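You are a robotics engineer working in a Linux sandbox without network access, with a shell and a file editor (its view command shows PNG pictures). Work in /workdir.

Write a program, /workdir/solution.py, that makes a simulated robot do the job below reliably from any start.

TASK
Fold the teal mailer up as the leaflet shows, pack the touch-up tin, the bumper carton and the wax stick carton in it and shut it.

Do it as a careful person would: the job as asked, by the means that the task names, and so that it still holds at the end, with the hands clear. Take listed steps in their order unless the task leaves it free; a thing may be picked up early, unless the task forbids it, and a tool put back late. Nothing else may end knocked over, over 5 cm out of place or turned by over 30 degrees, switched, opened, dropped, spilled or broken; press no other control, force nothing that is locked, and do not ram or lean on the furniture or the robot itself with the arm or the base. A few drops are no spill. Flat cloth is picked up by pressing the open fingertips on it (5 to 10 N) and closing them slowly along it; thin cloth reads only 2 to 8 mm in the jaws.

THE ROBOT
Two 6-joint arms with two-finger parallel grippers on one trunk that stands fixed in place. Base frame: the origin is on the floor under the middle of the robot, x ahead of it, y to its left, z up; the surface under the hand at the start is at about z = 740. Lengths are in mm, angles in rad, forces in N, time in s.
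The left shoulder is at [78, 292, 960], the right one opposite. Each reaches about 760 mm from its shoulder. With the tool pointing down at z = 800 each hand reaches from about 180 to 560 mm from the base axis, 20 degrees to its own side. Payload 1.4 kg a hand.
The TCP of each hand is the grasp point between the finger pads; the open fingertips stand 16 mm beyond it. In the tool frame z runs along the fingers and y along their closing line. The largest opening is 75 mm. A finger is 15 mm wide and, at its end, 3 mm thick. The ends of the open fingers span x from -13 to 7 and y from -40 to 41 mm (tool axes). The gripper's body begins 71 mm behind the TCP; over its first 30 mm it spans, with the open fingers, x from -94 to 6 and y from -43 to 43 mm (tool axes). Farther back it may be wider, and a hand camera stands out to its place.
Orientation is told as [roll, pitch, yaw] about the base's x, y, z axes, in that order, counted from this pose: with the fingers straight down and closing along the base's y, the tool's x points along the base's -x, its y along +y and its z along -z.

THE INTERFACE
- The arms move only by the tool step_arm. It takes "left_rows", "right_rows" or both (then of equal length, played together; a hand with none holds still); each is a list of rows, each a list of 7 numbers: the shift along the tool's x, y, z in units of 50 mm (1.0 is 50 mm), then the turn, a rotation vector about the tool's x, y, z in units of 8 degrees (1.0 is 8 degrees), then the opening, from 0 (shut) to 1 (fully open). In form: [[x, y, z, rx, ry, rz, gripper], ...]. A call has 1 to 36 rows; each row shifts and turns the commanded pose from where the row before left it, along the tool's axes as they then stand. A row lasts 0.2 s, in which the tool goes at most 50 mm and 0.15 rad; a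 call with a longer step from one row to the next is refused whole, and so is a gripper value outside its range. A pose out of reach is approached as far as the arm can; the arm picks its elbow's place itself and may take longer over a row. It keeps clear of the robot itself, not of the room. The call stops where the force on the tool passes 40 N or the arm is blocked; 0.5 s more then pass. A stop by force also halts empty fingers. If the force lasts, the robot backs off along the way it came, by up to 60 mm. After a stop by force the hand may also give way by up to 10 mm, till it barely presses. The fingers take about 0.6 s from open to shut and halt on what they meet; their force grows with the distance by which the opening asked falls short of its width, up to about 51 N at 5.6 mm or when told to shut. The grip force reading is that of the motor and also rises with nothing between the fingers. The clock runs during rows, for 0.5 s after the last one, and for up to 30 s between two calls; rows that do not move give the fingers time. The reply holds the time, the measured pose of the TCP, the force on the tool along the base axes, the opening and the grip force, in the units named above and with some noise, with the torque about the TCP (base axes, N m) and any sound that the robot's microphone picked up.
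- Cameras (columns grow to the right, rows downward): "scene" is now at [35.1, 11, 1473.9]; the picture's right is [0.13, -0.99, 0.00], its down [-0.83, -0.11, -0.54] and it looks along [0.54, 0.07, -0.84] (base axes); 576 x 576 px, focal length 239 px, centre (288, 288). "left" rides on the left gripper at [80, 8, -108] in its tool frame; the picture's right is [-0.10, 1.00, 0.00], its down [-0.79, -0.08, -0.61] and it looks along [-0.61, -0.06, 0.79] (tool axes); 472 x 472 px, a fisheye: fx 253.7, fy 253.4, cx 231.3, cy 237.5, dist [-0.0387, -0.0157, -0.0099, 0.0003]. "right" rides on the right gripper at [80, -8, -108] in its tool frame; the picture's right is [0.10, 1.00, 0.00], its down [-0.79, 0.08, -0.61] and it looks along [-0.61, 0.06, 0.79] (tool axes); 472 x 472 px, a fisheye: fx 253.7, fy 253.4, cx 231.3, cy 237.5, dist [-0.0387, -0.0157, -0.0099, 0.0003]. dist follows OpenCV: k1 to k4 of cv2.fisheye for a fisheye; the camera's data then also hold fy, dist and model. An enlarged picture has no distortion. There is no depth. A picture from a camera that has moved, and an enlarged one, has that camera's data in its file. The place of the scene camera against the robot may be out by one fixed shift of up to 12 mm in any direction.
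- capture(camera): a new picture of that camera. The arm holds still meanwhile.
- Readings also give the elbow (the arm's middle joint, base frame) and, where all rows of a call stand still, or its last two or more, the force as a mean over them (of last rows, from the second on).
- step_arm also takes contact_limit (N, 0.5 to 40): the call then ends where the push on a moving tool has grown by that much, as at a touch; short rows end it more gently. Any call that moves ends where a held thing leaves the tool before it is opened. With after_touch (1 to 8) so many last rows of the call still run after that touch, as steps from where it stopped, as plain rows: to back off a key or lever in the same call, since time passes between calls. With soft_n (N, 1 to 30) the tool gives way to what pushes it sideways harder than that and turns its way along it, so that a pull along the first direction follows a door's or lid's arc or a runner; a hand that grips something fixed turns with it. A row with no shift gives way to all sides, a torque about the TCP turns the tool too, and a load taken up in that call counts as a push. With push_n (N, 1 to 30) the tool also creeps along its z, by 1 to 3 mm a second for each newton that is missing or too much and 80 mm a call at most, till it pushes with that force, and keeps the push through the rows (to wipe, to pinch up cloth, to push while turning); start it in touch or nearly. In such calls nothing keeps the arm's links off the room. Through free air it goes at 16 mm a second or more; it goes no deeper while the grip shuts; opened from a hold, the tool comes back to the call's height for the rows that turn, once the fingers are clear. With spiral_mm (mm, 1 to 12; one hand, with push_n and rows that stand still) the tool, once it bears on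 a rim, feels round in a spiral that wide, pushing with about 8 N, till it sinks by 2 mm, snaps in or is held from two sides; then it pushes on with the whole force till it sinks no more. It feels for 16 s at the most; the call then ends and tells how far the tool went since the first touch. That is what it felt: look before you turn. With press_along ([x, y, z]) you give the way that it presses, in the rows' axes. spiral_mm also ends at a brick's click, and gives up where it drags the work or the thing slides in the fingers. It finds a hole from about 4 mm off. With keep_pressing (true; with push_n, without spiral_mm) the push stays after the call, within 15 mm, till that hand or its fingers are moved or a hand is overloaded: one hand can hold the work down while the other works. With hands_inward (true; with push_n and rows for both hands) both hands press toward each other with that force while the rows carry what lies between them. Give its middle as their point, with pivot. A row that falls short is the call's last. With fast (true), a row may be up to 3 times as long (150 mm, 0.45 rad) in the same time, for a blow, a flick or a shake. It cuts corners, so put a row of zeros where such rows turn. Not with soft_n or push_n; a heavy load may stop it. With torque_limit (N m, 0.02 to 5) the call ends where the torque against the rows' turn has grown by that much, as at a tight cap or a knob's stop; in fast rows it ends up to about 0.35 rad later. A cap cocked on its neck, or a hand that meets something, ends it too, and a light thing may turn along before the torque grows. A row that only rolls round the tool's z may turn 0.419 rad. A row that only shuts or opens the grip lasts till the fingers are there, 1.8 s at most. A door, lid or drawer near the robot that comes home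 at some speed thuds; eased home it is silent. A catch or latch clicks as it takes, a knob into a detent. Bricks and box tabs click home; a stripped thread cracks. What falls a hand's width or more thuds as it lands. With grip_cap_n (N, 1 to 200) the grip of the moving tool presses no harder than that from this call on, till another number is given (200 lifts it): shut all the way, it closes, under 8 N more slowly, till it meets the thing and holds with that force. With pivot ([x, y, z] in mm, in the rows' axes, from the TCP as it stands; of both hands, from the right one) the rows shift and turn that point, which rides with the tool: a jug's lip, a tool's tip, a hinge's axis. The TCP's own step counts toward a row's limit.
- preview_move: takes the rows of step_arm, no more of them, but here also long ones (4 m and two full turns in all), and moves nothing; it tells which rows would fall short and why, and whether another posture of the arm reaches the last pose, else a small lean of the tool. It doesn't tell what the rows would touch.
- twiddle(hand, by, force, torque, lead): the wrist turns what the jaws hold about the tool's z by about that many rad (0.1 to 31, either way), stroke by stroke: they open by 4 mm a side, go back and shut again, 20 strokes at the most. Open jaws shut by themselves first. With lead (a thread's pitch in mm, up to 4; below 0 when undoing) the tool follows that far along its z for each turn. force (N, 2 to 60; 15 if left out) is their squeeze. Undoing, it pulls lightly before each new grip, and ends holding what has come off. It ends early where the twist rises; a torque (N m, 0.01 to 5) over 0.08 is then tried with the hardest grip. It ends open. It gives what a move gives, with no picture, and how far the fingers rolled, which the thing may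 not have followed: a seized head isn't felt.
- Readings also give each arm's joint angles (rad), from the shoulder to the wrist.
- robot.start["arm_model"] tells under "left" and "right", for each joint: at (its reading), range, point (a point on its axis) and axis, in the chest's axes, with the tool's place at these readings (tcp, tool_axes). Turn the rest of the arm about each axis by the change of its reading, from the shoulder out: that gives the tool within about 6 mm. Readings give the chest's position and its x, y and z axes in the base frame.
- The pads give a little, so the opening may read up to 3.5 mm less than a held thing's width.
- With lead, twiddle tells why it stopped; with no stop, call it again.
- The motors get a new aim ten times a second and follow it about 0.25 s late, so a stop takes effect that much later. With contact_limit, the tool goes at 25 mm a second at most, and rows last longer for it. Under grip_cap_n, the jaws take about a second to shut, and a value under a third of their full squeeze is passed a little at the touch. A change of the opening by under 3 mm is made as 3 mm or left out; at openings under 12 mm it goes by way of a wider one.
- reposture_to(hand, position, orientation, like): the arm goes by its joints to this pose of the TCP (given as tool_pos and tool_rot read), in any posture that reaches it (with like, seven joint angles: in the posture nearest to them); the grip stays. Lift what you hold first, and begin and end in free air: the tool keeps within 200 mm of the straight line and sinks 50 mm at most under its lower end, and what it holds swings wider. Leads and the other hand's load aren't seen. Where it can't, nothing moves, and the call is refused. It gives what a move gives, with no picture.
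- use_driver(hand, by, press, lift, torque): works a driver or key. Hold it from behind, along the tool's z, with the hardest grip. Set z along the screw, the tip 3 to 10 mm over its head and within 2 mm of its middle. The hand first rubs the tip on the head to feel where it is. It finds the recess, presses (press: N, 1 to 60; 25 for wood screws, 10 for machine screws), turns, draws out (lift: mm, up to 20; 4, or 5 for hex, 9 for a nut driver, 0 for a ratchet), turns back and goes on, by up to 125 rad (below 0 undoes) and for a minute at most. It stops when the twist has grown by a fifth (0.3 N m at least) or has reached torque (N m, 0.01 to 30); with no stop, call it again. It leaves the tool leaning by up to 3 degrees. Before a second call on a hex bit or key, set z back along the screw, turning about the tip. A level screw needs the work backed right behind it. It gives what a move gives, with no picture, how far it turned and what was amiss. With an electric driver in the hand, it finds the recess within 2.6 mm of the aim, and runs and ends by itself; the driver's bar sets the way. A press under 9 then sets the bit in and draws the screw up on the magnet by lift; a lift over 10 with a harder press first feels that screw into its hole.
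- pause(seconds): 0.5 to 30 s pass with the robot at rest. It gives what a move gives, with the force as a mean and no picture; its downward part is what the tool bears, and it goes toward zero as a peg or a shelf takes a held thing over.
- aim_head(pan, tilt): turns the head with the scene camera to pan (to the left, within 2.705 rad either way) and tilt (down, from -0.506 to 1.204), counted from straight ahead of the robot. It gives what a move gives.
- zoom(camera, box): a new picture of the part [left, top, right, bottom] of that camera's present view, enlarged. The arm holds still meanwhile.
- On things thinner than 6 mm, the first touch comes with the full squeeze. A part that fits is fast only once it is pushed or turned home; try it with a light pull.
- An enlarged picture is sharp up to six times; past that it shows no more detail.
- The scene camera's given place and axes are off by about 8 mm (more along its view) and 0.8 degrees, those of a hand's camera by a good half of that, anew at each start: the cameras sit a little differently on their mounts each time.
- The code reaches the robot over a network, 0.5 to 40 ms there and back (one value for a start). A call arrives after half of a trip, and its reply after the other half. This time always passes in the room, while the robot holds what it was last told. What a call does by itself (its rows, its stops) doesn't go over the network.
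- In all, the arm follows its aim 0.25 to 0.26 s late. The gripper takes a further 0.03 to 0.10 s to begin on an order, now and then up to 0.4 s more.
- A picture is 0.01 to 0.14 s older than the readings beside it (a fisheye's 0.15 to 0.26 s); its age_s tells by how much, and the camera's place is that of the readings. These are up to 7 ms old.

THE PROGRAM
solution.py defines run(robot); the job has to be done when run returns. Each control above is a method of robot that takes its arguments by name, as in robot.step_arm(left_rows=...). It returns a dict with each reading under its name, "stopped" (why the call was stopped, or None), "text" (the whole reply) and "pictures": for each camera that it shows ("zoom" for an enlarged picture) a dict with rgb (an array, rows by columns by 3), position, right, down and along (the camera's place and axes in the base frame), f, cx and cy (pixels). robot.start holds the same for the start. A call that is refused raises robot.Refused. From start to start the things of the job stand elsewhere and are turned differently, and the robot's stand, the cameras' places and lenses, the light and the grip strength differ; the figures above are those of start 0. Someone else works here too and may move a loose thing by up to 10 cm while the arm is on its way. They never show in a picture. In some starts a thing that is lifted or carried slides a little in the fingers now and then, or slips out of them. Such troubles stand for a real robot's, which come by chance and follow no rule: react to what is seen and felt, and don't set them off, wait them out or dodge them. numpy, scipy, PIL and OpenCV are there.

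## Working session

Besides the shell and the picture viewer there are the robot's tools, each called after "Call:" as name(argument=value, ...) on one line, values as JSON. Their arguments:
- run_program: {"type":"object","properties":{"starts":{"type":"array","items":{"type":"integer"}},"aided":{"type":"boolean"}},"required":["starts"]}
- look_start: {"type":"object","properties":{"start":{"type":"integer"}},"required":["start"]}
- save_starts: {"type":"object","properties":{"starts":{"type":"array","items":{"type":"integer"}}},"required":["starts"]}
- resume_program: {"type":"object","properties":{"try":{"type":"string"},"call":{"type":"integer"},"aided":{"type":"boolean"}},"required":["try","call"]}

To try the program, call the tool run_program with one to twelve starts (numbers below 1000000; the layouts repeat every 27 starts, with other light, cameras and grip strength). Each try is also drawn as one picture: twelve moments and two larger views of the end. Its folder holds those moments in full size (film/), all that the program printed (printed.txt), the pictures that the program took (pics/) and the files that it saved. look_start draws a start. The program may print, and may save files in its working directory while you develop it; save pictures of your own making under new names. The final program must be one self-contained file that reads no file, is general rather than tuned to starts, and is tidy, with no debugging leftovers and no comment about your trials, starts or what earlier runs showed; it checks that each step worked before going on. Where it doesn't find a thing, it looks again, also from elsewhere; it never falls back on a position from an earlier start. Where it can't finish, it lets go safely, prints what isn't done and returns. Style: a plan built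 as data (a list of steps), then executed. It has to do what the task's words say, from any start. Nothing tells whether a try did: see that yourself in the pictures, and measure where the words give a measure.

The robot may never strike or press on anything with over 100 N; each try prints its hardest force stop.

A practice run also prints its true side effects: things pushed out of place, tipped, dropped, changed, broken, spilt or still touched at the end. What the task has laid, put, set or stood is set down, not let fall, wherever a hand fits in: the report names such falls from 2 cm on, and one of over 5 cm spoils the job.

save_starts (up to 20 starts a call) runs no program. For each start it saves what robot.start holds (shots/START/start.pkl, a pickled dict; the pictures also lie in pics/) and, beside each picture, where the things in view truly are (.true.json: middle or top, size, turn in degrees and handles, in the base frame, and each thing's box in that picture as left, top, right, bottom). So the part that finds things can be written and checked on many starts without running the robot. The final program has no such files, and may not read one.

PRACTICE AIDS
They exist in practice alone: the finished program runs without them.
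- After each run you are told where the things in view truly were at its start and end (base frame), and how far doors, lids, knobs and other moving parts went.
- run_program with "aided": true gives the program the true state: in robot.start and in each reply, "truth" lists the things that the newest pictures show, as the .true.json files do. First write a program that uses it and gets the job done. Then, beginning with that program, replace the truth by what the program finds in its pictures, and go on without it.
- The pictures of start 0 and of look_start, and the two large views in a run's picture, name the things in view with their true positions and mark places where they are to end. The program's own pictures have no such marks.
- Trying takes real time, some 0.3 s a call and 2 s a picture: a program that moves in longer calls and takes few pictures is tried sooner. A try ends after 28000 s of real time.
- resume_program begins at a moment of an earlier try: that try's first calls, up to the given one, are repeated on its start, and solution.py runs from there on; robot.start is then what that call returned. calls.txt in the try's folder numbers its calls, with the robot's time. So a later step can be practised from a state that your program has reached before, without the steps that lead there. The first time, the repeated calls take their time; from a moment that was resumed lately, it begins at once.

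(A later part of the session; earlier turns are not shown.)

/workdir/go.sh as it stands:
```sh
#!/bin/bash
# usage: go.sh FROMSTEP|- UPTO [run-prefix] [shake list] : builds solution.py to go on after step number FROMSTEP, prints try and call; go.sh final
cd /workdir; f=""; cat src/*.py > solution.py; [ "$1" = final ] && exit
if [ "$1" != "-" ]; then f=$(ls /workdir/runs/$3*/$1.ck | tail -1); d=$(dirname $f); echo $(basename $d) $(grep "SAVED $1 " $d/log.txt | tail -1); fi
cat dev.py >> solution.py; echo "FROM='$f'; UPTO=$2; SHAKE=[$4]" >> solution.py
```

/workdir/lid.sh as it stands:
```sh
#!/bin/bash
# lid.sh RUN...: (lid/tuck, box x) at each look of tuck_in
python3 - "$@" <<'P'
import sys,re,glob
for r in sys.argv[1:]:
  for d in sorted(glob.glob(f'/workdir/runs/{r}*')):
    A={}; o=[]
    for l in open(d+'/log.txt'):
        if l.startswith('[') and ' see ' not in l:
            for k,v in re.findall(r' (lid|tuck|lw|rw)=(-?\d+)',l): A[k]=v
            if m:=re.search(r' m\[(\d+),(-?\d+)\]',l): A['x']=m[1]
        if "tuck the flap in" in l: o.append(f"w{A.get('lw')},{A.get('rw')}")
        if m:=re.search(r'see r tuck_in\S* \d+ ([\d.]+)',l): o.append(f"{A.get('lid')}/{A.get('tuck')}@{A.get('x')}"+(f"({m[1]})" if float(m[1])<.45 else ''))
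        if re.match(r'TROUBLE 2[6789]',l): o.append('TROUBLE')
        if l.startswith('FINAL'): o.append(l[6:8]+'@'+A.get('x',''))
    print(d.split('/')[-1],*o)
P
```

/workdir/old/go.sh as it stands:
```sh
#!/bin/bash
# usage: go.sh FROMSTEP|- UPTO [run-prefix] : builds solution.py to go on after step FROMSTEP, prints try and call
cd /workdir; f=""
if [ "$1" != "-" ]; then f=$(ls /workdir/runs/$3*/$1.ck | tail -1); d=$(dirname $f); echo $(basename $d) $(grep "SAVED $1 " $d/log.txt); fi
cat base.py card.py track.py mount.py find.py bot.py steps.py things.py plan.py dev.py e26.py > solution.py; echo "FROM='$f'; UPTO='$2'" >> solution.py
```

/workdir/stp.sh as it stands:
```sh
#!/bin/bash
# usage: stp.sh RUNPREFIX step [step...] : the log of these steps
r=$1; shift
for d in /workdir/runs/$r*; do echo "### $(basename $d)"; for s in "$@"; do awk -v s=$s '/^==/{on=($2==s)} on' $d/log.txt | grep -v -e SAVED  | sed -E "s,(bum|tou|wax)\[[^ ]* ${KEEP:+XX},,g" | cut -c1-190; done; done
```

Call:
resume_program(try="132_start86", call=540, aided=true)

```text
start 86: the program ran to its end; ended at 1047 s after 65 calls; force stops 0; side effects: none; picture: runs/137_start86/film.png
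truly, at the start (base frame, mm): teal mailer middle [317.0, 143.0, 741.0], turned -59.0 degrees; touch-up tin middle [342.0, 491.0, 751.0], turned 169.0 degrees; teal mailer inside top [320.0, 145.0, 743.0], turned -59.0 degrees; bumper carton middle [548.0, 14.0, 750.0], turned 15.0 degrees; wax stick carton middle [410.0, -204.0, 749.0], turned -118.0 degrees; teal mailer right front ear middle [304.0, -11.0, 741.0], turned to -0.0 degrees (shut 90.0, open 0.0); teal mailer left lid wing middle [412.0, 336.0, 741.0], turned to 0.0 degrees (shut 90.0, open 0.0); teal mailer left back ear middle [330.0, 296.0, 741.0], turned to 0.0 degrees (shut 90.0, open 0.0); teal mailer front wall middle [239.0, 96.0, 741.0], turned to 0.0 degrees (shut 90.0, open 0.0); teal mailer right outer wall middle [387.0, 24.0, 741.0], turned to -0.0 degrees (shut 90.0, open 0.0); teal mailer right wall top middle [406.0, -8.0, 741.0], turned to 0.0 degrees (shut 90.0, open 0.0); teal mailer left wall top middle [227.0, 294.0, 741.0], turned to 0.0 degrees (shut 90.0, open 0.0); teal mailer left outer wall middle [246.0, 261.0, 741.0], turned to -0.0 degrees (shut 90.0, open 0.0); teal mailer left inner wall middle [208.0, 326.0, 741.0], turned to 0.0 degrees (shut 90.0, open 0.0); teal mailer right inner wall middle [426.0, -40.0, 741.0], turned to 0.0 degrees (shut 90.0, open 0.0); teal mailer lid middle [472.0, 235.0, 741.0], turned to -0.0 degrees (shut 90.0, open 0.0)
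truly, at the end (base frame, mm): teal mailer middle [387.0, -7.0, 741.0], turned -91.0 degrees; touch-up tin middle [380.0, 50.0, 754.0], turned 107.0 degrees; teal mailer right wall top middle [385.0, -107.0, 811.0], turned to 80.6 degrees (shut 90.0, open 0.0); teal mailer left wall top middle [389.0, 93.0, 811.0], turned to 80.4 degrees (shut 90.0, open 0.0); teal mailer right outer wall middle [385.0, -111.0, 776.0], turned to 89.7 degrees (shut 90.0, open 0.0); teal mailer left outer wall middle [389.0, 96.0, 776.0], turned to 89.7 degrees (shut 90.0, open 0.0); teal mailer right inner wall middle [385.0, -103.0, 778.0], turned to 98.8 degrees (shut 90.0, open 0.0); teal mailer right lid wing middle [387.0, -97.0, 783.0], turned to 94.8 degrees (shut 90.0, open 0.0); teal mailer left inner wall middle [389.0, 89.0, 778.0], turned to 99.0 degrees (shut 90.0, open 0.0); teal mailer left lid wing middle [391.0, 83.0, 783.0], turned to 94.9 degrees (shut 90.0, open 0.0)
truly, parts that move: teal mailer right front ear turns from 90 (shut) to 0 (open) degrees: -0 at the start, -0 to 89.5 on the way, 89.5 at the end; teal mailer left lid wing turns from 90 (shut) to 0 (open) degrees: 0 at the start, 0 to 95.8 on the way, 94.9 at the end; teal mailer left back ear turns from 90 (shut) to 0 (open) degrees: 0 at the start, 0 to 0 on the way, 0 at the end; teal mailer front wall turns from 90 (shut) to 0 (open) degrees: 0 at the start, 0 to 89.6 on the way, 89.4 at the end; teal mailer right outer wall turns from 90 (shut) to 0 (open) degrees: -0 at the start, -0 to 89.7 on the way, 89.7 at the end; teal mailer right wall top turns from 90 (shut) to 0 (open) degrees: 0 at the start, 0 to 80.6 on the way, 80.6 at the end; teal mailer left wall top turns from 90 (shut) to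 0 (open) degrees: 0 at the start, 0 to 80.4 on the way, 80.4 at the end; teal mailer left outer wall turns from 90 (shut) to 0 (open) degrees: -0 at the start, -0 to 89.7 on the way, 89.7 at the end
```

```bash
cd /workdir && ./lid.sh 137; ./stp.sh 137 28 | cut -c1-150
```

```text
137_start86 w96,95 6/82@408 11/107@408(0.4) 16/124@407 26/120@400 36/119@393 50/115@393(0.44) 68/104@394 ok@387
### 137_start86
== 28 tuck the flap in
[554] see r tuck_in:13 130 0.84  [ 0.1 -5.7  0. ] lid:5/6 back:89/90 tuck:80/82
[555] tuck_in:26 tuck=93 | r [4,5,178] e[4,5,-2] g56
[556] tuck_in:26 lid=8 tuck=100 | r [4,1,171] e[4,1,-2] g56
[557] tuck_in:26 back=91 lid=10 tuck=101 | r [3,-6,167] e[3,-5,0] g53
[558] tuck_in:26 lid=12 tuck=105 | r [3,-8,162] e[3,-9,1] g49
[559] tuck_in:26 lid=11 tuck=107 | r [2,-6,161] e[2,-6,1] g49
[560] see r tuck_in:13 117 0.4  [ 4.2 -0.1 -0.5] lid:11/11 back:89/91 tuck:104/107
[561] tuck_in:26 m[408,-4]-90 tuck=116 | r [2,-8,150] e[2,0,1] g48
[562] tuck_in:26 lid=14 tuck=118 | r [1,-12,146] e[1,1,1] g48
[563] tuck_in:26 lid=15 tuck=121 | r [0,-13,141] e[0,4,2] g48
[564] tuck_in:26 lid=16 m[407,-4]-90 tuck=124 | r [0,-15,136] e[0,7,2] g48
[565] see r tuck_in:13 155 0.82  [ 0.6  2.7 -0.5] lid:18/16 back:89/91 tuck:121/124
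[566] tuck_in:26 lid=15 m[404,-2]-90 tuck=122 | r [-2,-14,139] e[-2,4,-2] g48
[567] tuck_in:26 lid=19 m[400,-1]-90 tuck=120 | r [-3,-24,136] e[-3,-1,0] g48
[568] tuck_in:26 lid=22 | r [-3,-28,131] e[-3,-1,0] g48
[569] tuck_in:26 lid=26 | r [-3,-32,125] e[-3,-1,0] g48
[570] see r tuck_in:13 157 0.93  [ 1.2  6.4 -0.7] lid:27/27 back:89/91 tuck:119/120
[571] tuck_in:26 m[394,-4]-91 | r [3,-30,127] e[3,0,-3] g48
[572] tuck_in:26 lid=29 m[393,-4]-91 tuck=119 | r [2,-35,123] e[2,-1,-2] g48
[573] tuck_in:26 lid=32 | r [1,-38,117] e[1,-1,-1] g48
[574] tuck_in:26 lid=36 | r [1,-41,112] e[1,-1,0] g48
[575] see r tuck_in:13 145 0.56  [-2.2  7.  -0.6] lid:38/36 back:89/91 tuck:118/120
[576] tuck_in:26 m[393,-4]-91t1 | r [-1,-38,112] e[-1,2,-1] g48
[577] tuck_in:26 lid=42 tuck=118 | r [-1,-42,105] e[-1,1,-1] g48
[578] tuck_in:26 lid=45 | r [-1,-44,99] e[-1,1,0] g48
[579] tuck_in:26 lid=50 m[393,-4]-91 tuck=115 | r [-1,-45,93] e[-1,1,0] g48
[580] see r tuck_in:13 126 0.44  [-0.1  2.9  1.7] lid:49/50 back:89/91 tuck:115/115
[581] tuck_in:26 lid=52 tuck=113 | r [-1,-45,93] e[-1,2,-1] g48
[582] tuck_in:26 lid=58 tuck=109 | r [-1,-49,86] e[-1,-1,-1] g48
[583] tuck_in:26 lid=62 tuck=106 | r [-1,-50,81] e[-1,-2,1] g48
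[584] tuck_in:26 lid=68 m[394,-4]-91 tuck=104 | r [-1,-51,73] e[-1,-2,0] g48
[585] see r tuck_in:13 194 0.58  [-0.8 -3.6  1.1] lid:68/68 back:89/91 tuck:100/104
[586] tuck_in:29 lid=80 m[389,-7]-91 tuck=98 | r [2,-16,86] e[2,-10,-11] g70
```

```bash
cd /workdir && ./go.sh - 99
```

```text
(no output)
```

Call:
run_program(starts=[95,96,97,98,99,100,101,102,103,104,105,106], aided=true)

```text
start 95: the program ran to its end; ended at 1111 s after 667 calls; force stops 0; side effects: none; picture: runs/138_start95/film.png
truly, at the start (base frame, mm): teal mailer middle [449.0, -102.0, 741.0], turned -111.0 degrees; touch-up tin middle [422.0, 200.0, 751.0], turned 8.0 degrees; teal mailer inside top [453.0, -103.0, 743.0], turned -111.0 degrees; bumper carton middle [680.0, -373.0, 750.0], turned -11.0 degrees; wax stick carton middle [492.0, -407.0, 749.0], turned 117.0 degrees; teal mailer front wall middle [365.0, -69.0, 741.0], turned to 0.0 degrees (shut 90.0, open 0.0); teal mailer left front ear middle [411.0, 47.0, 741.0], turned to -0.0 degrees (shut 90.0, open 0.0); teal mailer right front ear middle [321.0, -186.0, 741.0], turned to -0.0 degrees (shut 90.0, open 0.0); teal mailer right wall top middle [386.0, -266.0, 741.0], turned to 0.0 degrees (shut 90.0, open 0.0); teal mailer right inner wall middle [373.0, -300.0, 741.0], turned to 0.0 degrees (shut 90.0, open 0.0); teal mailer right outer wall middle [400.0, -230.0, 741.0], turned to -0.0 degrees (shut 90.0, open 0.0); teal mailer left outer wall middle [499.0, 27.0, 741.0], turned to -0.0 degrees (shut 90.0, open 0.0); teal mailer left wall top middle [512.0, 63.0, 741.0], turned to 0.0 degrees (shut 90.0, open 0.0); teal mailer right back ear middle [488.0, -250.0, 741.0], turned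 to 0.0 degrees (shut 90.0, open 0.0); teal mailer left inner wall middle [526.0, 97.0, 741.0], turned to 0.0 degrees (shut 90.0, open 0.0); teal mailer left back ear middle [578.0, -17.0, 741.0], turned to 0.0 degrees (shut 90.0, open 0.0)
truly, at the end (base frame, mm): teal mailer middle [310.0, -4.0, 741.0], turned -84.0 degrees; touch-up tin middle [307.0, 49.0, 754.0], turned 33.0 degrees; teal mailer inside top [314.0, -4.0, 743.0], turned -84.0 degrees; bumper carton middle [312.0, -14.0, 753.0], turned 6.0 degrees; wax stick carton middle [316.0, -73.0, 752.0], turned -173.0 degrees; teal mailer left wall top middle [299.0, 95.0, 811.0], turned to 81.1 degrees (shut 90.0, open 0.0); teal mailer right wall top middle [322.0, -104.0, 811.0], turned to 80.3 degrees (shut 90.0, open 0.0); teal mailer right front ear middle [290.0, -107.0, 775.0], turned to 89.5 degrees (shut 90.0, open 0.0); teal mailer left outer wall middle [299.0, 99.0, 776.0], turned to 89.7 degrees (shut 90.0, open 0.0); teal mailer left front ear middle [268.0, 92.0, 775.0], turned to 89.5 degrees (shut 90.0, open 0.0); teal mailer right outer wall middle [322.0, -107.0, 776.0], turned to 89.7 degrees (shut 90.0, open 0.0); teal mailer left inner wall middle [300.0, 91.0, 778.0], turned to 98.2 degrees (shut 90.0, open 0.0); teal mailer right inner wall middle [321.0, -100.0, 778.0], turned to 99.1 degrees (shut 90.0, open 0.0); teal mailer left lid wing middle [302.0, 86.0, 783.0], turned to 92.3 degrees (shut 90.0, open 0.0); teal mailer right lid wing middle [322.0, -94.0, 783.0], turned to 94.6 degrees (shut 90.0, open 0.0)
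truly, parts that move: teal mailer front wall turns from 90 (shut) to 0 (open) degrees: 0 at the start, 0 to 162.6 on the way, 89.4 at the end; teal mailer left front ear turns from 90 (shut) to 0 (open) degrees: -0 at the start, -77.8 to 157.7 on the way, 89.5 at the end; teal mailer right front ear turns from 90 (shut) to 0 (open) degrees: -0 at the start, -77.8 to 158.2 on the way, 89.5 at the end; teal mailer right wall top turns from 90 (shut) to 0 (open) degrees: 0 at the start, -0.2 to 99.1 on the way, 80.3 at the end; teal mailer right inner wall turns from 90 (shut) to 0 (open) degrees: 0 at the start, 0 to 110.4 on the way, 99.1 at the end; teal mailer right outer wall turns from 90 (shut) to 0 (open) degrees: -0 at the start, -0.3 to 90.4 on the way, 89.7 at the end; teal mailer left outer wall turns from 90 (shut) to 0 (open) degrees: -0 at the start, -3 to 90.4 on the way, 89.7 at the end; teal mailer left wall top turns from 90 (shut) to 0 (open) degrees: 0 at the start, -0.7 to 99 on the way, 81.1 at the end
Trouble in the step "pack the tin": the tin is not in the fingers.

start 96: the program ran to its end; ended at 1084 s after 633 calls; force stops 0; side effects: none; picture: runs/138_start96/film.png
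truly, at the start (base frame, mm): teal mailer middle [389.0, -37.0, 741.0], turned -123.0 degrees; touch-up tin middle [487.0, 276.0, 751.0], turned 172.0 degrees; teal mailer inside top [392.0, -39.0, 743.0], turned -123.0 degrees; bumper carton middle [357.0, -299.0, 750.0], turned -69.0 degrees; wax stick carton middle [556.0, -313.0, 749.0], turned 72.0 degrees; teal mailer front wall middle [313.0, 13.0, 741.0], turned to 0.0 degrees (shut 90.0, open 0.0); teal mailer left front ear middle [382.0, 117.0, 741.0], turned to -0.0 degrees (shut 90.0, open 0.0); teal mailer right inner wall middle [273.0, -216.0, 741.0], turned to 0.0 degrees (shut 90.0, open 0.0); teal mailer right wall top middle [293.0, -184.0, 741.0], turned to 0.0 degrees (shut 90.0, open 0.0); teal mailer right outer wall middle [314.0, -153.0, 741.0], turned to -0.0 degrees (shut 90.0, open 0.0); teal mailer right back ear middle [396.0, -191.0, 741.0], turned to 0.0 degrees (shut 90.0, open 0.0); teal mailer right front ear middle [245.0, -93.0, 741.0], turned to -0.0 degrees (shut 90.0, open 0.0); teal mailer left outer wall middle [464.0, 79.0, 741.0], turned to -0.0 degrees (shut 90.0, open 0.0); teal mailer right lid wing middle [476.0, -234.0, 741.0], turned to 0.0 degrees (shut 90.0, open 0.0); teal mailer left wall top middle [485.0, 110.0, 741.0], turned to 0.0 degrees (shut 90.0, open 0.0); teal mailer left inner wall middle [505.0, 142.0, 741.0], turned to 0.0 degrees (shut 90.0, open 0.0)
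truly, at the end (base frame, mm): teal mailer middle [411.0, -1.0, 741.0], turned -92.0 degrees; touch-up tin middle [416.0, 53.0, 754.0], turned 174.0 degrees; teal mailer inside top [415.0, -1.0, 743.0], turned -92.0 degrees; bumper carton middle [411.0, -10.0, 753.0], turned -2.0 degrees; wax stick carton middle [410.0, -67.0, 752.0], turned -2.0 degrees; teal mailer right wall top middle [407.0, -101.0, 811.0], turned to 80.8 degrees (shut 90.0, open 0.0); teal mailer left wall top middle [416.0, 99.0, 811.0], turned to 81.5 degrees (shut 90.0, open 0.0); teal mailer right outer wall middle [407.0, -105.0, 776.0], turned to 89.7 degrees (shut 90.0, open 0.0); teal mailer left outer wall middle [416.0, 102.0, 776.0], turned to 89.7 degrees (shut 90.0, open 0.0); teal mailer right inner wall middle [407.0, -97.0, 778.0], turned to 98.5 degrees (shut 90.0, open 0.0); teal mailer right lid wing middle [409.0, -91.0, 783.0], turned to 94.0 degrees (shut 90.0, open 0.0); teal mailer left inner wall middle [415.0, 95.0, 778.0], turned to 97.8 degrees (shut 90.0, open 0.0); teal mailer left lid wing middle [417.0, 88.0, 783.0], turned to 96.5 degrees (shut 90.0, open 0.0)
truly, parts that move: teal mailer front wall turns from 90 (shut) to 0 (open) degrees: 0 at the start, 0 to 162.5 on the way, 89.4 at the end; teal mailer left front ear turns from 90 (shut) to 0 (open) degrees: -0 at the start, -77.7 to 160.9 on the way, 89.5 at the end; teal mailer right inner wall turns from 90 (shut) to 0 (open) degrees: 0 at the start, 0 to 110.1 on the way, 98.5 at the end; teal mailer right wall top turns from 90 (shut) to 0 (open) degrees: 0 at the start, -1.2 to 99.1 on the way, 80.8 at the end; teal mailer right outer wall turns from 90 (shut) to 0 (open) degrees: -0 at the start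, -0 to 90.4 on the way, 89.7 at the end; teal mailer right back ear turns from 90 (shut) to 0 (open) degrees: 0 at the start, -76.9 to 155.9 on the way, 89.5 at the end; teal mailer right front ear turns from 90 (shut) to 0 (open) degrees: -0 at the start, -77.7 to 157.5 on the way, 89.5 at the end; teal mailer left outer wall turns from 90 (shut) to 0 (open) degrees: -0 at the start, -3.5 to 90.4 on the way, 89.7 at the end

start 97: the program ran to its end; ended at 1087 s after 626 calls; force stops 0; side effects: none; picture: runs/138_start97/film.png
truly, at the start (base frame, mm): teal mailer middle [328.0, -144.0, 741.0], turned -65.0 degrees; touch-up tin middle [466.0, 159.0, 751.0], turned -12.0 degrees; teal mailer inside top [332.0, -143.0, 743.0], turned -65.0 degrees; bumper carton middle [490.0, -431.0, 750.0], turned -93.0 degrees; wax stick carton middle [641.0, -254.0, 749.0], turned 66.0 degrees; teal mailer left wall top middle [253.0, 15.0, 741.0], turned to 0.0 degrees (shut 90.0, open 0.0); teal mailer left inner wall middle [237.0, 48.0, 741.0], turned to 0.0 degrees (shut 90.0, open 0.0); teal mailer left outer wall middle [269.0, -19.0, 741.0], turned to -0.0 degrees (shut 90.0, open 0.0); teal mailer right inner wall middle [419.0, -337.0, 741.0], turned to 0.0 degrees (shut 90.0, open 0.0); teal mailer right wall top middle [404.0, -303.0, 741.0], turned to 0.0 degrees (shut 90.0, open 0.0); teal mailer left back ear middle [356.0, 7.0, 741.0], turned to 0.0 degrees (shut 90.0, open 0.0); teal mailer right front ear middle [301.0, -296.0, 741.0], turned to -0.0 degrees (shut 90.0, open 0.0); teal mailer right outer wall middle [387.0, -269.0, 741.0], turned to -0.0 degrees (shut 90.0, open 0.0); teal mailer left front ear middle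 [194.0, -70.0, 741.0], turned to -0.0 degrees (shut 90.0, open 0.0); teal mailer left lid wing middle [441.0, 39.0, 741.0], turned to 0.0 degrees (shut 90.0, open 0.0); teal mailer right back ear middle [463.0, -219.0, 741.0], turned to 0.0 degrees (shut 90.0, open 0.0)
truly, at the end (base frame, mm): teal mailer middle [415.0, -6.0, 741.0], turned -93.0 degrees; touch-up tin middle [419.0, 48.0, 754.0], turned 4.0 degrees; teal mailer inside top [419.0, -6.0, 743.0], turned -93.0 degrees; bumper carton middle [415.0, -16.0, 753.0], turned -3.0 degrees; wax stick carton middle [416.0, -73.0, 752.0], turned -3.0 degrees; teal mailer right wall top middle [409.0, -106.0, 811.0], turned to 81.1 degrees (shut 90.0, open 0.0); teal mailer left front ear middle [389.0, 96.0, 775.0], turned to 89.5 degrees (shut 90.0, open 0.0); teal mailer right front ear middle [378.0, -104.0, 775.0], turned to 89.5 degrees (shut 90.0, open 0.0); teal mailer left wall top middle [421.0, 94.0, 811.0], turned to 80.7 degrees (shut 90.0, open 0.0); teal mailer right outer wall middle [409.0, -109.0, 776.0], turned to 89.7 degrees (shut 90.0, open 0.0); teal mailer left outer wall middle [421.0, 98.0, 776.0], turned to 89.7 degrees (shut 90.0, open 0.0); teal mailer right inner wall middle [410.0, -102.0, 778.0], turned to 98.3 degrees (shut 90.0, open 0.0); teal mailer left inner wall middle [420.0, 91.0, 778.0], turned to 98.6 degrees (shut 90.0, open 0.0); teal mailer right lid wing middle [412.0, -95.0, 783.0], turned to 96.9 degrees (shut 90.0, open 0.0); teal mailer left lid wing middle [422.0, 83.0, 783.0], turned to 96.3 degrees (shut 90.0, open 0.0)
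truly, parts that move: teal mailer left wall top turns from 90 (shut) to 0 (open) degrees: 0 at the start, -1.4 to 99 on the way, 80.7 at the end; teal mailer left inner wall turns from 90 (shut) to 0 (open) degrees: 0 at the start, 0 to 110 on the way, 98.6 at the end; teal mailer left outer wall turns from 90 (shut) to 0 (open) degrees: -0 at the start, -3.8 to 90.6 on the way, 89.7 at the end; teal mailer right inner wall turns from 90 (shut) to 0 (open) degrees: 0 at the start, -0.1 to 109.5 on the way, 98.3 at the end; teal mailer right wall top turns from 90 (shut) to 0 (open) degrees: 0 at the start, -0.2 to 99.5 on the way, 81.1 at the end; teal mailer left back ear turns from 90 (shut) to 0 (open) degrees: 0 at the start, -78.8 to 157.5 on the way, 89.5 at the end; teal mailer right front ear turns from 90 (shut) to 0 (open) degrees: -0 at the start, -78 to 155.6 on the way, 89.5 at the end; teal mailer right outer wall turns from 90 (shut) to 0 (open) degrees: -0 at the start, -0 to 90.4 on the way, 89.7 at the end

start 98: the program ran to its end; ended at 1300 s after 777 calls; force stops 0; side effects: none; picture: runs/138_start98/film.png
truly, at the start (base frame, mm): teal mailer middle [399.0, -69.0, 741.0], turned -78.0 degrees; touch-up tin middle [659.0, 185.0, 751.0], turned -17.0 degrees; teal mailer inside top [403.0, -68.0, 743.0], turned -78.0 degrees; bumper carton middle [330.0, -364.0, 750.0], turned -5.0 degrees; wax stick carton middle [627.0, -228.0, 749.0], turned 156.0 degrees; teal mailer left front ear middle [286.0, 35.0, 741.0], turned to -0.0 degrees (shut 90.0, open 0.0); teal mailer left outer wall middle [371.0, 66.0, 741.0], turned to -0.0 degrees (shut 90.0, open 0.0); teal mailer left wall top middle [363.0,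 103.0, 741.0], turned to 0.0 degrees (shut 90.0, open 0.0); teal mailer right front ear middle [337.0, -210.0, 741.0], turned to -0.0 degrees (shut 90.0, open 0.0); teal mailer front wall middle [310.0, -87.0, 741.0], turned to 0.0 degrees (shut 90.0, open 0.0); teal mailer left inner wall middle [356.0, 140.0, 741.0], turned to 0.0 degrees (shut 90.0, open 0.0); teal mailer right outer wall middle [427.0, -204.0, 741.0], turned to -0.0 degrees (shut 90.0, open 0.0); teal mailer right wall top middle [435.0, -241.0, 741.0], turned to 0.0 degrees (shut 90.0, open 0.0); teal mailer right inner wall middle [443.0, -277.0, 741.0], turned to 0.0 degrees (shut 90.0, open 0.0); teal mailer left back ear middle [461.0, 72.0, 741.0], turned to 0.0 degrees (shut 90.0, open 0.0); teal mailer right back ear middle [513.0, -173.0, 741.0], turned to 0.0 degrees (shut 90.0, open 0.0)
truly, at the end (base frame, mm): teal mailer left wall top middle [392.0, 121.0, 810.0], turned to 94.2 degrees (shut 90.0, open 0.0); teal mailer left outer wall middle [392.0, 125.0, 776.0], turned to 89.6 degrees (shut 90.0, open 0.0); teal mailer left inner wall middle [391.0, 118.0, 776.0], turned to 85.2 degrees (shut 90.0, open 0.0); teal mailer right wall top middle [387.0, -79.0, 811.0], turned to 80.8 degrees (shut 90.0, open 0.0); teal mailer left lid wing middle [392.0, 96.0, 791.0], turned to 132.4 degrees (shut 90.0, open 0.0); teal mailer right outer wall middle [386.0, -82.0, 776.0], turned to 89.7 degrees (shut 90.0, open 0.0); teal mailer right inner wall middle [387.0, -75.0, 778.0], turned to 98.6 degrees (shut 90.0, open 0.0)
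truly, parts that move: teal mailer left front ear turns from 90 (shut) to 0 (open) degrees: -0 at the start, -77.2 to 160.5 on the way, 89.5 at the end; teal mailer left outer wall turns from 90 (shut) to 0 (open) degrees: -0 at the start, -3.2 to 90.4 on the way, 89.6 at the end; teal mailer left wall top turns from 90 (shut) to 0 (open) degrees: 0 at the start, -0.8 to 98.9 on the way, 94.2 at the end; teal mailer right front ear turns from 90 (shut) to 0 (open) degrees: -0 at the start, -77.2 to 160.8 on the way, 89.5 at the end; teal mailer front wall turns from 90 (shut) to 0 (open) degrees: 0 at the start, 0 to 162.4 on the way, 89.4 at the end; teal mailer left inner wall turns from 90 (shut) to 0 (open) degrees: 0 at the start, 0 to 107.8 on the way, 85.2 at the end; teal mailer right outer wall turns from 90 (shut) to 0 (open) degrees: -0 at the start, -0 to 90.4 on the way, 89.7 at the end; teal mailer right wall top turns from 90 (shut) to 0 (open) degrees: 0 at the start, -0.1 to 98.9 on the way, 80.8 at the end
Trouble in the step "tuck the flap in": the card does not give way.
Trouble in the step "tuck the flap in": the card does not give way.
Trouble in the step "tuck the flap in": the card does not give way.
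Trouble in the step "press the lid shut": it does not look right.

start 99: the program ran to its end; ended at 1031 s after 598 calls; force stops 0; side effects: none; picture: runs/138_start99/film.png
truly, at the start (base frame, mm): teal mailer middle [329.0, -120.0, 741.0], turned -120.0 degrees; touch-up tin middle [567.0, 55.0, 751.0], turned -89.0 degrees; teal mailer inside top [332.0, -122.0, 743.0], turned -120.0 degrees; bumper carton middle [267.0, -418.0, 750.0], turned 179.0 degrees; wax stick carton middle [528.0, -467.0, 749.0], turned -91.0 degrees; teal mailer left front ear middle [315.0, 33.0, 741.0], turned to -0.0 degrees (shut 90.0, open 0.0); teal mailer front wall middle [250.0, -74.0, 741.0], turned to 0.0 degrees (shut 90.0, open 0.0); teal mailer left outer wall middle [398.0, -1.0, 741.0], turned to -0.0 degrees (shut 90.0, open 0.0); teal mailer left wall top middle [418.0, 32.0, 741.0], turned to 0.0 degrees (shut 90.0, open 0.0); teal mailer right inner wall middle [221.0, -304.0, 741.0], turned to 0.0 degrees (shut 90.0, open 0.0); teal mailer right back ear middle [343.0, -273.0, 741.0], turned to 0.0 degrees (shut 90.0, open 0.0); teal mailer right wall top middle [240.0, -272.0, 741.0], turned to 0.0 degrees (shut 90.0, open 0.0); teal mailer left inner wall middle [436.0, 64.0, 741.0], turned to 0.0 degrees (shut 90.0, open 0.0); teal mailer right front ear middle [188.0, -183.0, 741.0], turned to -0.0 degrees (shut 90.0, open 0.0); teal mailer right lid wing middle [425.0, -313.0, 741.0], turned to 0.0 degrees (shut 90.0, open 0.0); teal mailer right outer wall middle [259.0, -239.0, 741.0], turned to -0.0 degrees (shut 90.0, open 0.0)
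truly, at the end (base frame, mm): teal mailer middle [391.0, 0.0, 741.0], turned -91.0 degrees; touch-up tin middle [393.0, 56.0, 754.0], turned -63.0 degrees; teal mailer inside top [395.0, 0.0, 743.0], turned -91.0 degrees; bumper carton middle [396.0, -8.0, 753.0], turned 180.0 degrees; wax stick carton middle [392.0, -65.0, 752.0], turned 0.0 degrees; teal mailer left wall top middle [392.0, 100.0, 811.0], turned to 80.9 degrees (shut 90.0, open 0.0); teal mailer right wall top middle [390.0, -100.0, 811.0], turned to 80.8 degrees (shut 90.0, open 0.0); teal mailer left front ear middle [361.0, 101.0, 775.0], turned to 89.5 degrees (shut 90.0, open 0.0); teal mailer right front ear middle [359.0, -100.0, 775.0], turned to 89.5 degrees (shut 90.0, open 0.0); teal mailer right outer wall middle [390.0, -103.0, 776.0], turned to 89.7 degrees (shut 90.0, open 0.0); teal mailer left outer wall middle [392.0, 104.0, 776.0], turned to 89.7 degrees (shut 90.0, open 0.0); teal mailer left inner wall middle [392.0, 97.0, 778.0], turned to 98.4 degrees (shut 90.0, open 0.0); teal mailer right inner wall middle [390.0, -96.0, 778.0], turned to 98.6 degrees (shut 90.0, open 0.0); teal mailer left lid wing middle [394.0, 90.0, 783.0], turned to 94.1 degrees (shut 90.0, open 0.0); teal mailer right lid wing middle [392.0, -90.0, 783.0], turned to 94.3 degrees (shut 90.0, open 0.0)
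truly, parts that move: teal mailer left front ear turns from 90 (shut) to 0 (open) degrees: -0 at the start, -77.4 to 158.5 on the way, 89.5 at the end; teal mailer front wall turns from 90 (shut) to 0 (open) degrees: 0 at the start, 0 to 162.5 on the way, 89.3 at the end; teal mailer left outer wall turns from 90 (shut) to 0 (open) degrees: -0 at the start, -2.4 to 90.4 on the way, 89.7 at the end; teal mailer left wall top turns from 90 (shut) to 0 (open) degrees: 0 at the start, -0.8 to 99.3 on the way, 80.9 at the end; teal mailer right inner wall turns from 90 (shut) to 0 (open) degrees: 0 at the start, 0 to 107.2 on the way, 98.6 at the end; teal mailer right back ear turns from 90 (shut) to 0 (open) degrees: 0 at the start, -77.3 to 160.3 on the way, 89.5 at the end; teal mailer right wall top turns from 90 (shut) to 0 (open) degrees: 0 at the start, -0.7 to 99 on the way, 80.8 at the end; teal mailer left inner wall turns from 90 (shut) to 0 (open) degrees: 0 at the start, 0 to 105.4 on the way, 98.4 at the end

start 100: the program ran to its end; ended at 1088 s after 621 calls; force stops 0; side effects: none; picture: runs/138_start100/film.png
truly, at the start (base frame, mm): teal mailer middle [380.0, -76.0, 741.0], turned -77.0 degrees; touch-up tin middle [512.0, 192.0, 751.0], turned -6.0 degrees; teal mailer inside top [384.0, -75.0, 743.0], turned -77.0 degrees; bumper carton middle [563.0, -361.0, 750.0], turned 154.0 degrees; wax stick carton middle [676.0, -259.0, 749.0], turned 6.0 degrees; teal mailer right front ear middle [322.0, -219.0, 741.0], turned to -0.0 degrees (shut 90.0, open 0.0); teal mailer left front ear middle [264.0, 25.0, 741.0], turned to -0.0 degrees (shut 90.0, open 0.0); teal mailer right wall top middle [421.0, -247.0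, 741.0], turned to 0.0 degrees (shut 90.0, open 0.0); teal mailer right outer wall middle [412.0, -211.0, 741.0], turned to -0.0 degrees (shut 90.0, open 0.0); teal mailer right inner wall middle [429.0, -284.0, 741.0], turned to 0.0 degrees (shut 90.0, open 0.0); teal mailer left wall top middle [339.0, 95.0, 741.0], turned to 0.0 degrees (shut 90.0, open 0.0); teal mailer left outer wall middle [348.0, 58.0, 741.0], turned to -0.0 degrees (shut 90.0, open 0.0); teal mailer left inner wall middle [331.0, 131.0, 741.0], turned to 0.0 degrees (shut 90.0, open 0.0); teal mailer front wall middle [292.0, -97.0, 741.0], turned to 0.0 degrees (shut 90.0, open 0.0); teal mailer left back ear middle [438.0, 66.0, 741.0], turned to 0.0 degrees (shut 90.0, open 0.0); teal mailer right back ear middle [496.0, -177.0, 741.0], turned to 0.0 degrees (shut 90.0, open 0.0)
truly, at the end (base frame, mm): teal mailer middle [362.0, 6.0, 741.0], turned -84.0 degrees; teal mailer left wall top middle [351.0, 105.0, 811.0], turned to 81.3 degrees (shut 90.0, open 0.0); teal mailer left outer wall middle [350.0, 109.0, 776.0], turned to 89.7 degrees (shut 90.0, open 0.0); teal mailer left inner wall middle [351.0, 102.0, 778.0], turned to 98.1 degrees (shut 90.0, open 0.0); teal mailer right wall top middle [373.0, -94.0, 811.0], turned to 80.2 degrees (shut 90.0, open 0.0); teal mailer left lid wing middle [354.0, 96.0, 783.0], turned to 93.4 degrees (shut 90.0, open 0.0); teal mailer right outer wall middle [374.0, -97.0, 776.0], turned to 89.7 degrees (shut 90.0, open 0.0); teal mailer right inner wall middle [373.0, -90.0, 778.0], turned to 99.1 degrees (shut 90.0, open 0.0)
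truly, parts that move: teal mailer right front ear turns from 90 (shut) to 0 (open) degrees: -0 at the start, -77.1 to 158.3 on the way, 89.5 at the end; teal mailer left front ear turns from 90 (shut) to 0 (open) degrees: -0 at the start, -77.1 to 158.5 on the way, 89.5 at the end; teal mailer right wall top turns from 90 (shut) to 0 (open) degrees: 0 at the start, -0.2 to 99.3 on the way, 80.2 at the end; teal mailer right outer wall turns from 90 (shut) to 0 (open) degrees: -0 at the start, -0.3 to 90.4 on the way, 89.7 at the end; teal mailer right inner wall turns from 90 (shut) to 0 (open) degrees: 0 at the start, -0.2 to 110.1 on the way, 99.1 at the end; teal mailer left wall top turns from 90 (shut) to 0 (open) degrees: 0 at the start, -0.5 to 99.7 on the way, 81.3 at the end; teal mailer left outer wall turns from 90 (shut) to 0 (open) degrees: -0 at the start, -3.3 to 90.4 on the way, 89.7 at the end; teal mailer left inner wall turns from 90 (shut) to 0 (open) degrees: 0 at the start, 0 to 108.1 on the way, 98.1 at the end
Trouble in the step "press the lid shut": it does not look right.

start 101: the program ran to its end; ended at 1038 s after 592 calls; force stops 0; side effects: none; picture: runs/138_start101/film.png
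truly, at the start (base frame, mm): teal mailer middle [279.0, -126.0, 741.0], turned -65.0 degrees; touch-up tin middle [456.0, 215.0, 751.0], turned -76.0 degrees; teal mailer inside top [283.0, -124.0, 743.0], turned -65.0 degrees; bumper carton middle [485.0, -425.0, 750.0], turned -151.0 degrees; wax stick carton middle [366.0, -481.0, 749.0], turned 103.0 degrees; teal mailer left back ear middle [308.0, 25.0, 741.0], turned to 0.0 degrees (shut 90.0, open 0.0); teal mailer left outer wall middle [221.0, -1.0, 741.0], turned to -0.0 degrees (shut 90.0, open 0.0); teal mailer left wall top middle [206.0, 34.0, 741.0], turned to 0.0 degrees (shut 90.0, open 0.0); teal mailer left inner wall middle [190.0, 67.0, 741.0], turned to 0.0 degrees (shut 90.0, open 0.0); teal mailer back wall middle [362.0, -88.0, 741.0], turned to -0.0 degrees (shut 90.0, open 0.0); teal mailer left lid wing middle [394.0, 56.0, 741.0], turned to 0.0 degrees (shut 90.0, open 0.0); teal mailer left front ear middle [145.0, -50.0, 741.0], turned to -0.0 degrees (shut 90.0, open 0.0); teal mailer right front ear middle [250.0, -277.0, 741.0], turned to -0.0 degrees (shut 90.0, open 0.0); teal mailer lid middle [443.0, -50.0, 741.0], turned to -0.0 degrees (shut 90.0, open 0.0); teal mailer front wall middle [197.0, -164.0, 741.0], turned to 0.0 degrees (shut 90.0, open 0.0); teal mailer right wall top middle [353.0, -286.0, 741.0], turned to 0.0 degrees (shut 90.0, open 0.0)
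truly, at the end (base frame, mm): teal mailer middle [427.0, 1.0, 741.0], turned -92.0 degrees; touch-up tin middle [426.0, 53.0, 754.0], turned -60.0 degrees; teal mailer inside top [431.0, 0.0, 743.0], turned -92.0 degrees; bumper carton middle [431.0, -9.0, 753.0], turned 177.0 degrees; wax stick carton middle [428.0, -65.0, 752.0], turned 179.0 degrees; teal mailer right wall top middle [422.0, -100.0, 811.0], turned to 80.7 degrees (shut 90.0, open 0.0); teal mailer right front ear middle [391.0, -98.0, 775.0], turned to 89.5 degrees (shut 90.0, open 0.0); teal mailer left front ear middle [399.0, 102.0, 775.0], turned to 89.5 degrees (shut 90.0, open 0.0); teal mailer left wall top middle [431.0, 101.0, 811.0], turned to 81.1 degrees (shut 90.0, open 0.0); teal mailer right outer wall middle [422.0, -103.0, 776.0], turned to 89.7 degrees (shut 90.0, open 0.0); teal mailer right inner wall middle [423.0, -96.0, 778.0], turned to 98.6 degrees (shut 90.0, open 0.0); teal mailer left outer wall middle [431.0, 104.0, 776.0], turned to 89.7 degrees (shut 90.0, open 0.0); teal mailer right lid wing middle [425.0, -88.0, 783.0], turned to 97.1 degrees (shut 90.0, open 0.0); teal mailer left inner wall middle [431.0, 97.0, 778.0], turned to 98.2 degrees (shut 90.0, open 0.0); teal mailer left lid wing middle [432.0, 90.0, 783.0], turned to 95.7 degrees (shut 90.0, open 0.0)
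truly, parts that move: teal mailer left back ear turns from 90 (shut) to 0 (open) degrees: 0 at the start, -73.5 to 154.7 on the way, 89.5 at the end; teal mailer left outer wall turns from 90 (shut) to 0 (open) degrees: -0 at the start, -2.5 to 90.4 on the way, 89.7 at the end; teal mailer left wall top turns from 90 (shut) to 0 (open) degrees: 0 at the start, -0.6 to 98.5 on the way, 81.1 at the end; teal mailer left inner wall turns from 90 (shut) to 0 (open) degrees: 0 at the start, 0 to 110.2 on the way, 98.2 at the end; teal mailer back wall turns from 90 (shut) to 0 (open) degrees: -0 at the start, -0 to 161 on the way, 90.9 at the end; teal mailer left lid wing turns from 90 (shut) to 0 (open) degrees: 0 at the start, 0 to 167.5 on the way, 95.7 at the end; teal mailer left front ear turns from 90 (shut) to 0 (open) degrees: -0 at the start, -76.7 to 160.4 on the way, 89.5 at the end; teal mailer right front ear turns from 90 (shut) to 0 (open) degrees: -0 at the start, -76.7 to 157.5 on the way, 89.5 at the end

start 102: the program ran to its end; ended at 1057 s after 599 calls; force stops 1, the hardest at 40 N; side effects: none; picture: runs/138_start102/film.png
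truly, at the start (base frame, mm): teal mailer middle [431.0, 47.0, 741.0], turned -67.0 degrees; touch-up tin middle [493.0, 323.0, 751.0], turned 144.0 degrees; teal mailer inside top [435.0, 49.0, 743.0], turned -67.0 degrees; bumper carton middle [600.0, -279.0, 750.0], turned 153.0 degrees; wax stick carton middle [647.0, -384.0, 749.0], turned -83.0 degrees; teal mailer left front ear middle [300.0, 128.0, 741.0], turned to -0.0 degrees (shut 90.0, open 0.0); teal mailer front wall middle [347.0, 12.0, 741.0], turned to 0.0 degrees (shut 90.0, open 0.0); teal mailer left outer wall middle [377.0, 175.0, 741.0], turned to -0.0 degrees (shut 90.0, open 0.0); teal mailer left wall top middle [363.0, 210.0, 741.0], turned to 0.0 degrees (shut 90.0, open 0.0); teal mailer left inner wall middle [348.0, 244.0, 741.0], turned to 0.0 degrees (shut 90.0, open 0.0); teal mailer left back ear middle [465.0, 197.0, 741.0], turned to 0.0 degrees (shut 90.0, open 0.0); teal mailer right front ear middle [397.0, -103.0, 741.0], turned to -0.0 degrees (shut 90.0, open 0.0); teal mailer back wall middle [515.0, 83.0, 741.0], turned to -0.0 degrees (shut 90.0, open 0.0); teal mailer right outer wall middle [484.0, -80.0, 741.0], turned to -0.0 degrees (shut 90.0, open 0.0); teal mailer left lid wing middle [552.0, 226.0, 741.0], turned to 0.0 degrees (shut 90.0, open 0.0); teal mailer right wall top middle [499.0, -115.0, 741.0], turned to 0.0 degrees (shut 90.0, open 0.0)
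truly, at the end (base frame, mm): teal mailer middle [406.0, -4.0, 741.0], turned -93.0 degrees; touch-up tin middle [414.0, 48.0, 754.0], turned 138.0 degrees; teal mailer inside top [410.0, -4.0, 743.0], turned -93.0 degrees; bumper carton middle [410.0, -14.0, 753.0], turned 178.0 degrees; wax stick carton middle [400.0, -71.0, 757.0], turned -2.0 degrees; teal mailer right wall top middle [402.0, -104.0, 811.0], turned to 80.9 degrees (shut 90.0, open 0.0); teal mailer left wall top middle [411.0, 96.0, 811.0], turned to 80.4 degrees (shut 90.0, open 0.0); teal mailer right outer wall middle [401.0, -107.0, 776.0], turned to 89.7 degrees (shut 90.0, open 0.0); teal mailer left outer wall middle [411.0, 100.0, 776.0], turned to 89.7 degrees (shut 90.0, open 0.0); teal mailer left inner wall middle [411.0, 92.0, 778.0], turned to 98.9 degrees (shut 90.0, open 0.0); teal mailer right inner wall middle [402.0, -100.0, 778.0], turned to 98.4 degrees (shut 90.0, open 0.0); teal mailer right lid wing middle [404.0, -93.0, 783.0], turned to 95.4 degrees (shut 90.0, open 0.0); teal mailer left lid wing middle [412.0, 85.0, 783.0], turned to 96.8 degrees (shut 90.0, open 0.0)
truly, parts that move: teal mailer left front ear turns from 90 (shut) to 0 (open) degrees: -0 at the start, -77.7 to 158.7 on the way, 89.5 at the end; teal mailer front wall turns from 90 (shut) to 0 (open) degrees: 0 at the start, 0 to 162.6 on the way, 89.4 at the end; teal mailer left outer wall turns from 90 (shut) to 0 (open) degrees: -0 at the start, -3.3 to 90.4 on the way, 89.7 at the end; teal mailer left wall top turns from 90 (shut) to 0 (open) degrees: 0 at the start, -0.8 to 99 on the way, 80.4 at the end; teal mailer left inner wall turns from 90 (shut) to 0 (open) degrees: 0 at the start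, 0 to 110 on the way, 98.9 at the end; teal mailer left back ear turns from 90 (shut) to 0 (open) degrees: 0 at the start, -78.7 to 153.3 on the way, 89.5 at the end; teal mailer right front ear turns from 90 (shut) to 0 (open) degrees: -0 at the start, -77.7 to 157.8 on the way, 89.5 at the end; teal mailer back wall turns from 90 (shut) to 0 (open) degrees: -0 at the start, -0 to 162.5 on the way, 90.9 at the end
Trouble in the step "lay the blank square": a hand was held up.

start 103: the program ran to its end; ended at 1076 s after 626 calls; force stops 0; side effects: none; picture: runs/138_start103/film.png
truly, at the start (base frame, mm): teal mailer middle [393.0, -101.0, 741.0], turned -78.0 degrees; touch-up tin middle [611.0, 172.0, 751.0], turned -11.0 degrees; teal mailer inside top [396.0, -100.0, 743.0], turned -78.0 degrees; bumper carton middle [514.0, -396.0, 750.0], turned -78.0 degrees; wax stick carton middle [601.0, -294.0, 749.0], turned 129.0 degrees; teal mailer left front ear middle [279.0, 3.0, 741.0], turned to -0.0 degrees (shut 90.0, open 0.0); teal mailer left wall top middle [356.0, 71.0, 741.0], turned to 0.0 degrees (shut 90.0, open 0.0); teal mailer left outer wall middle [364.0, 34.0, 741.0], turned to -0.0 degrees (shut 90.0, open 0.0); teal mailer left inner wall middle [349.0, 108.0, 741.0], turned to 0.0 degrees (shut 90.0, open 0.0); teal mailer front wall middle [304.0, -119.0, 741.0], turned to 0.0 degrees (shut 90.0, open 0.0); teal mailer left back ear middle [455.0, 40.0, 741.0], turned to 0.0 degrees (shut 90.0, open 0.0); teal mailer back wall middle [482.0, -82.0, 741.0], turned to -0.0 degrees (shut 90.0, open 0.0); teal mailer left lid wing middle [545.0, 51.0, 741.0], turned to 0.0 degrees (shut 90.0, open 0.0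); teal mailer right front ear middle [331.0, -242.0, 741.0], turned to -0.0 degrees (shut 90.0, open 0.0); teal mailer right inner wall middle [436.0, -309.0, 741.0], turned to 0.0 degrees (shut 90.0, open 0.0); teal mailer right outer wall middle [421.0, -236.0, 741.0], turned to -0.0 degrees (shut 90.0, open 0.0)
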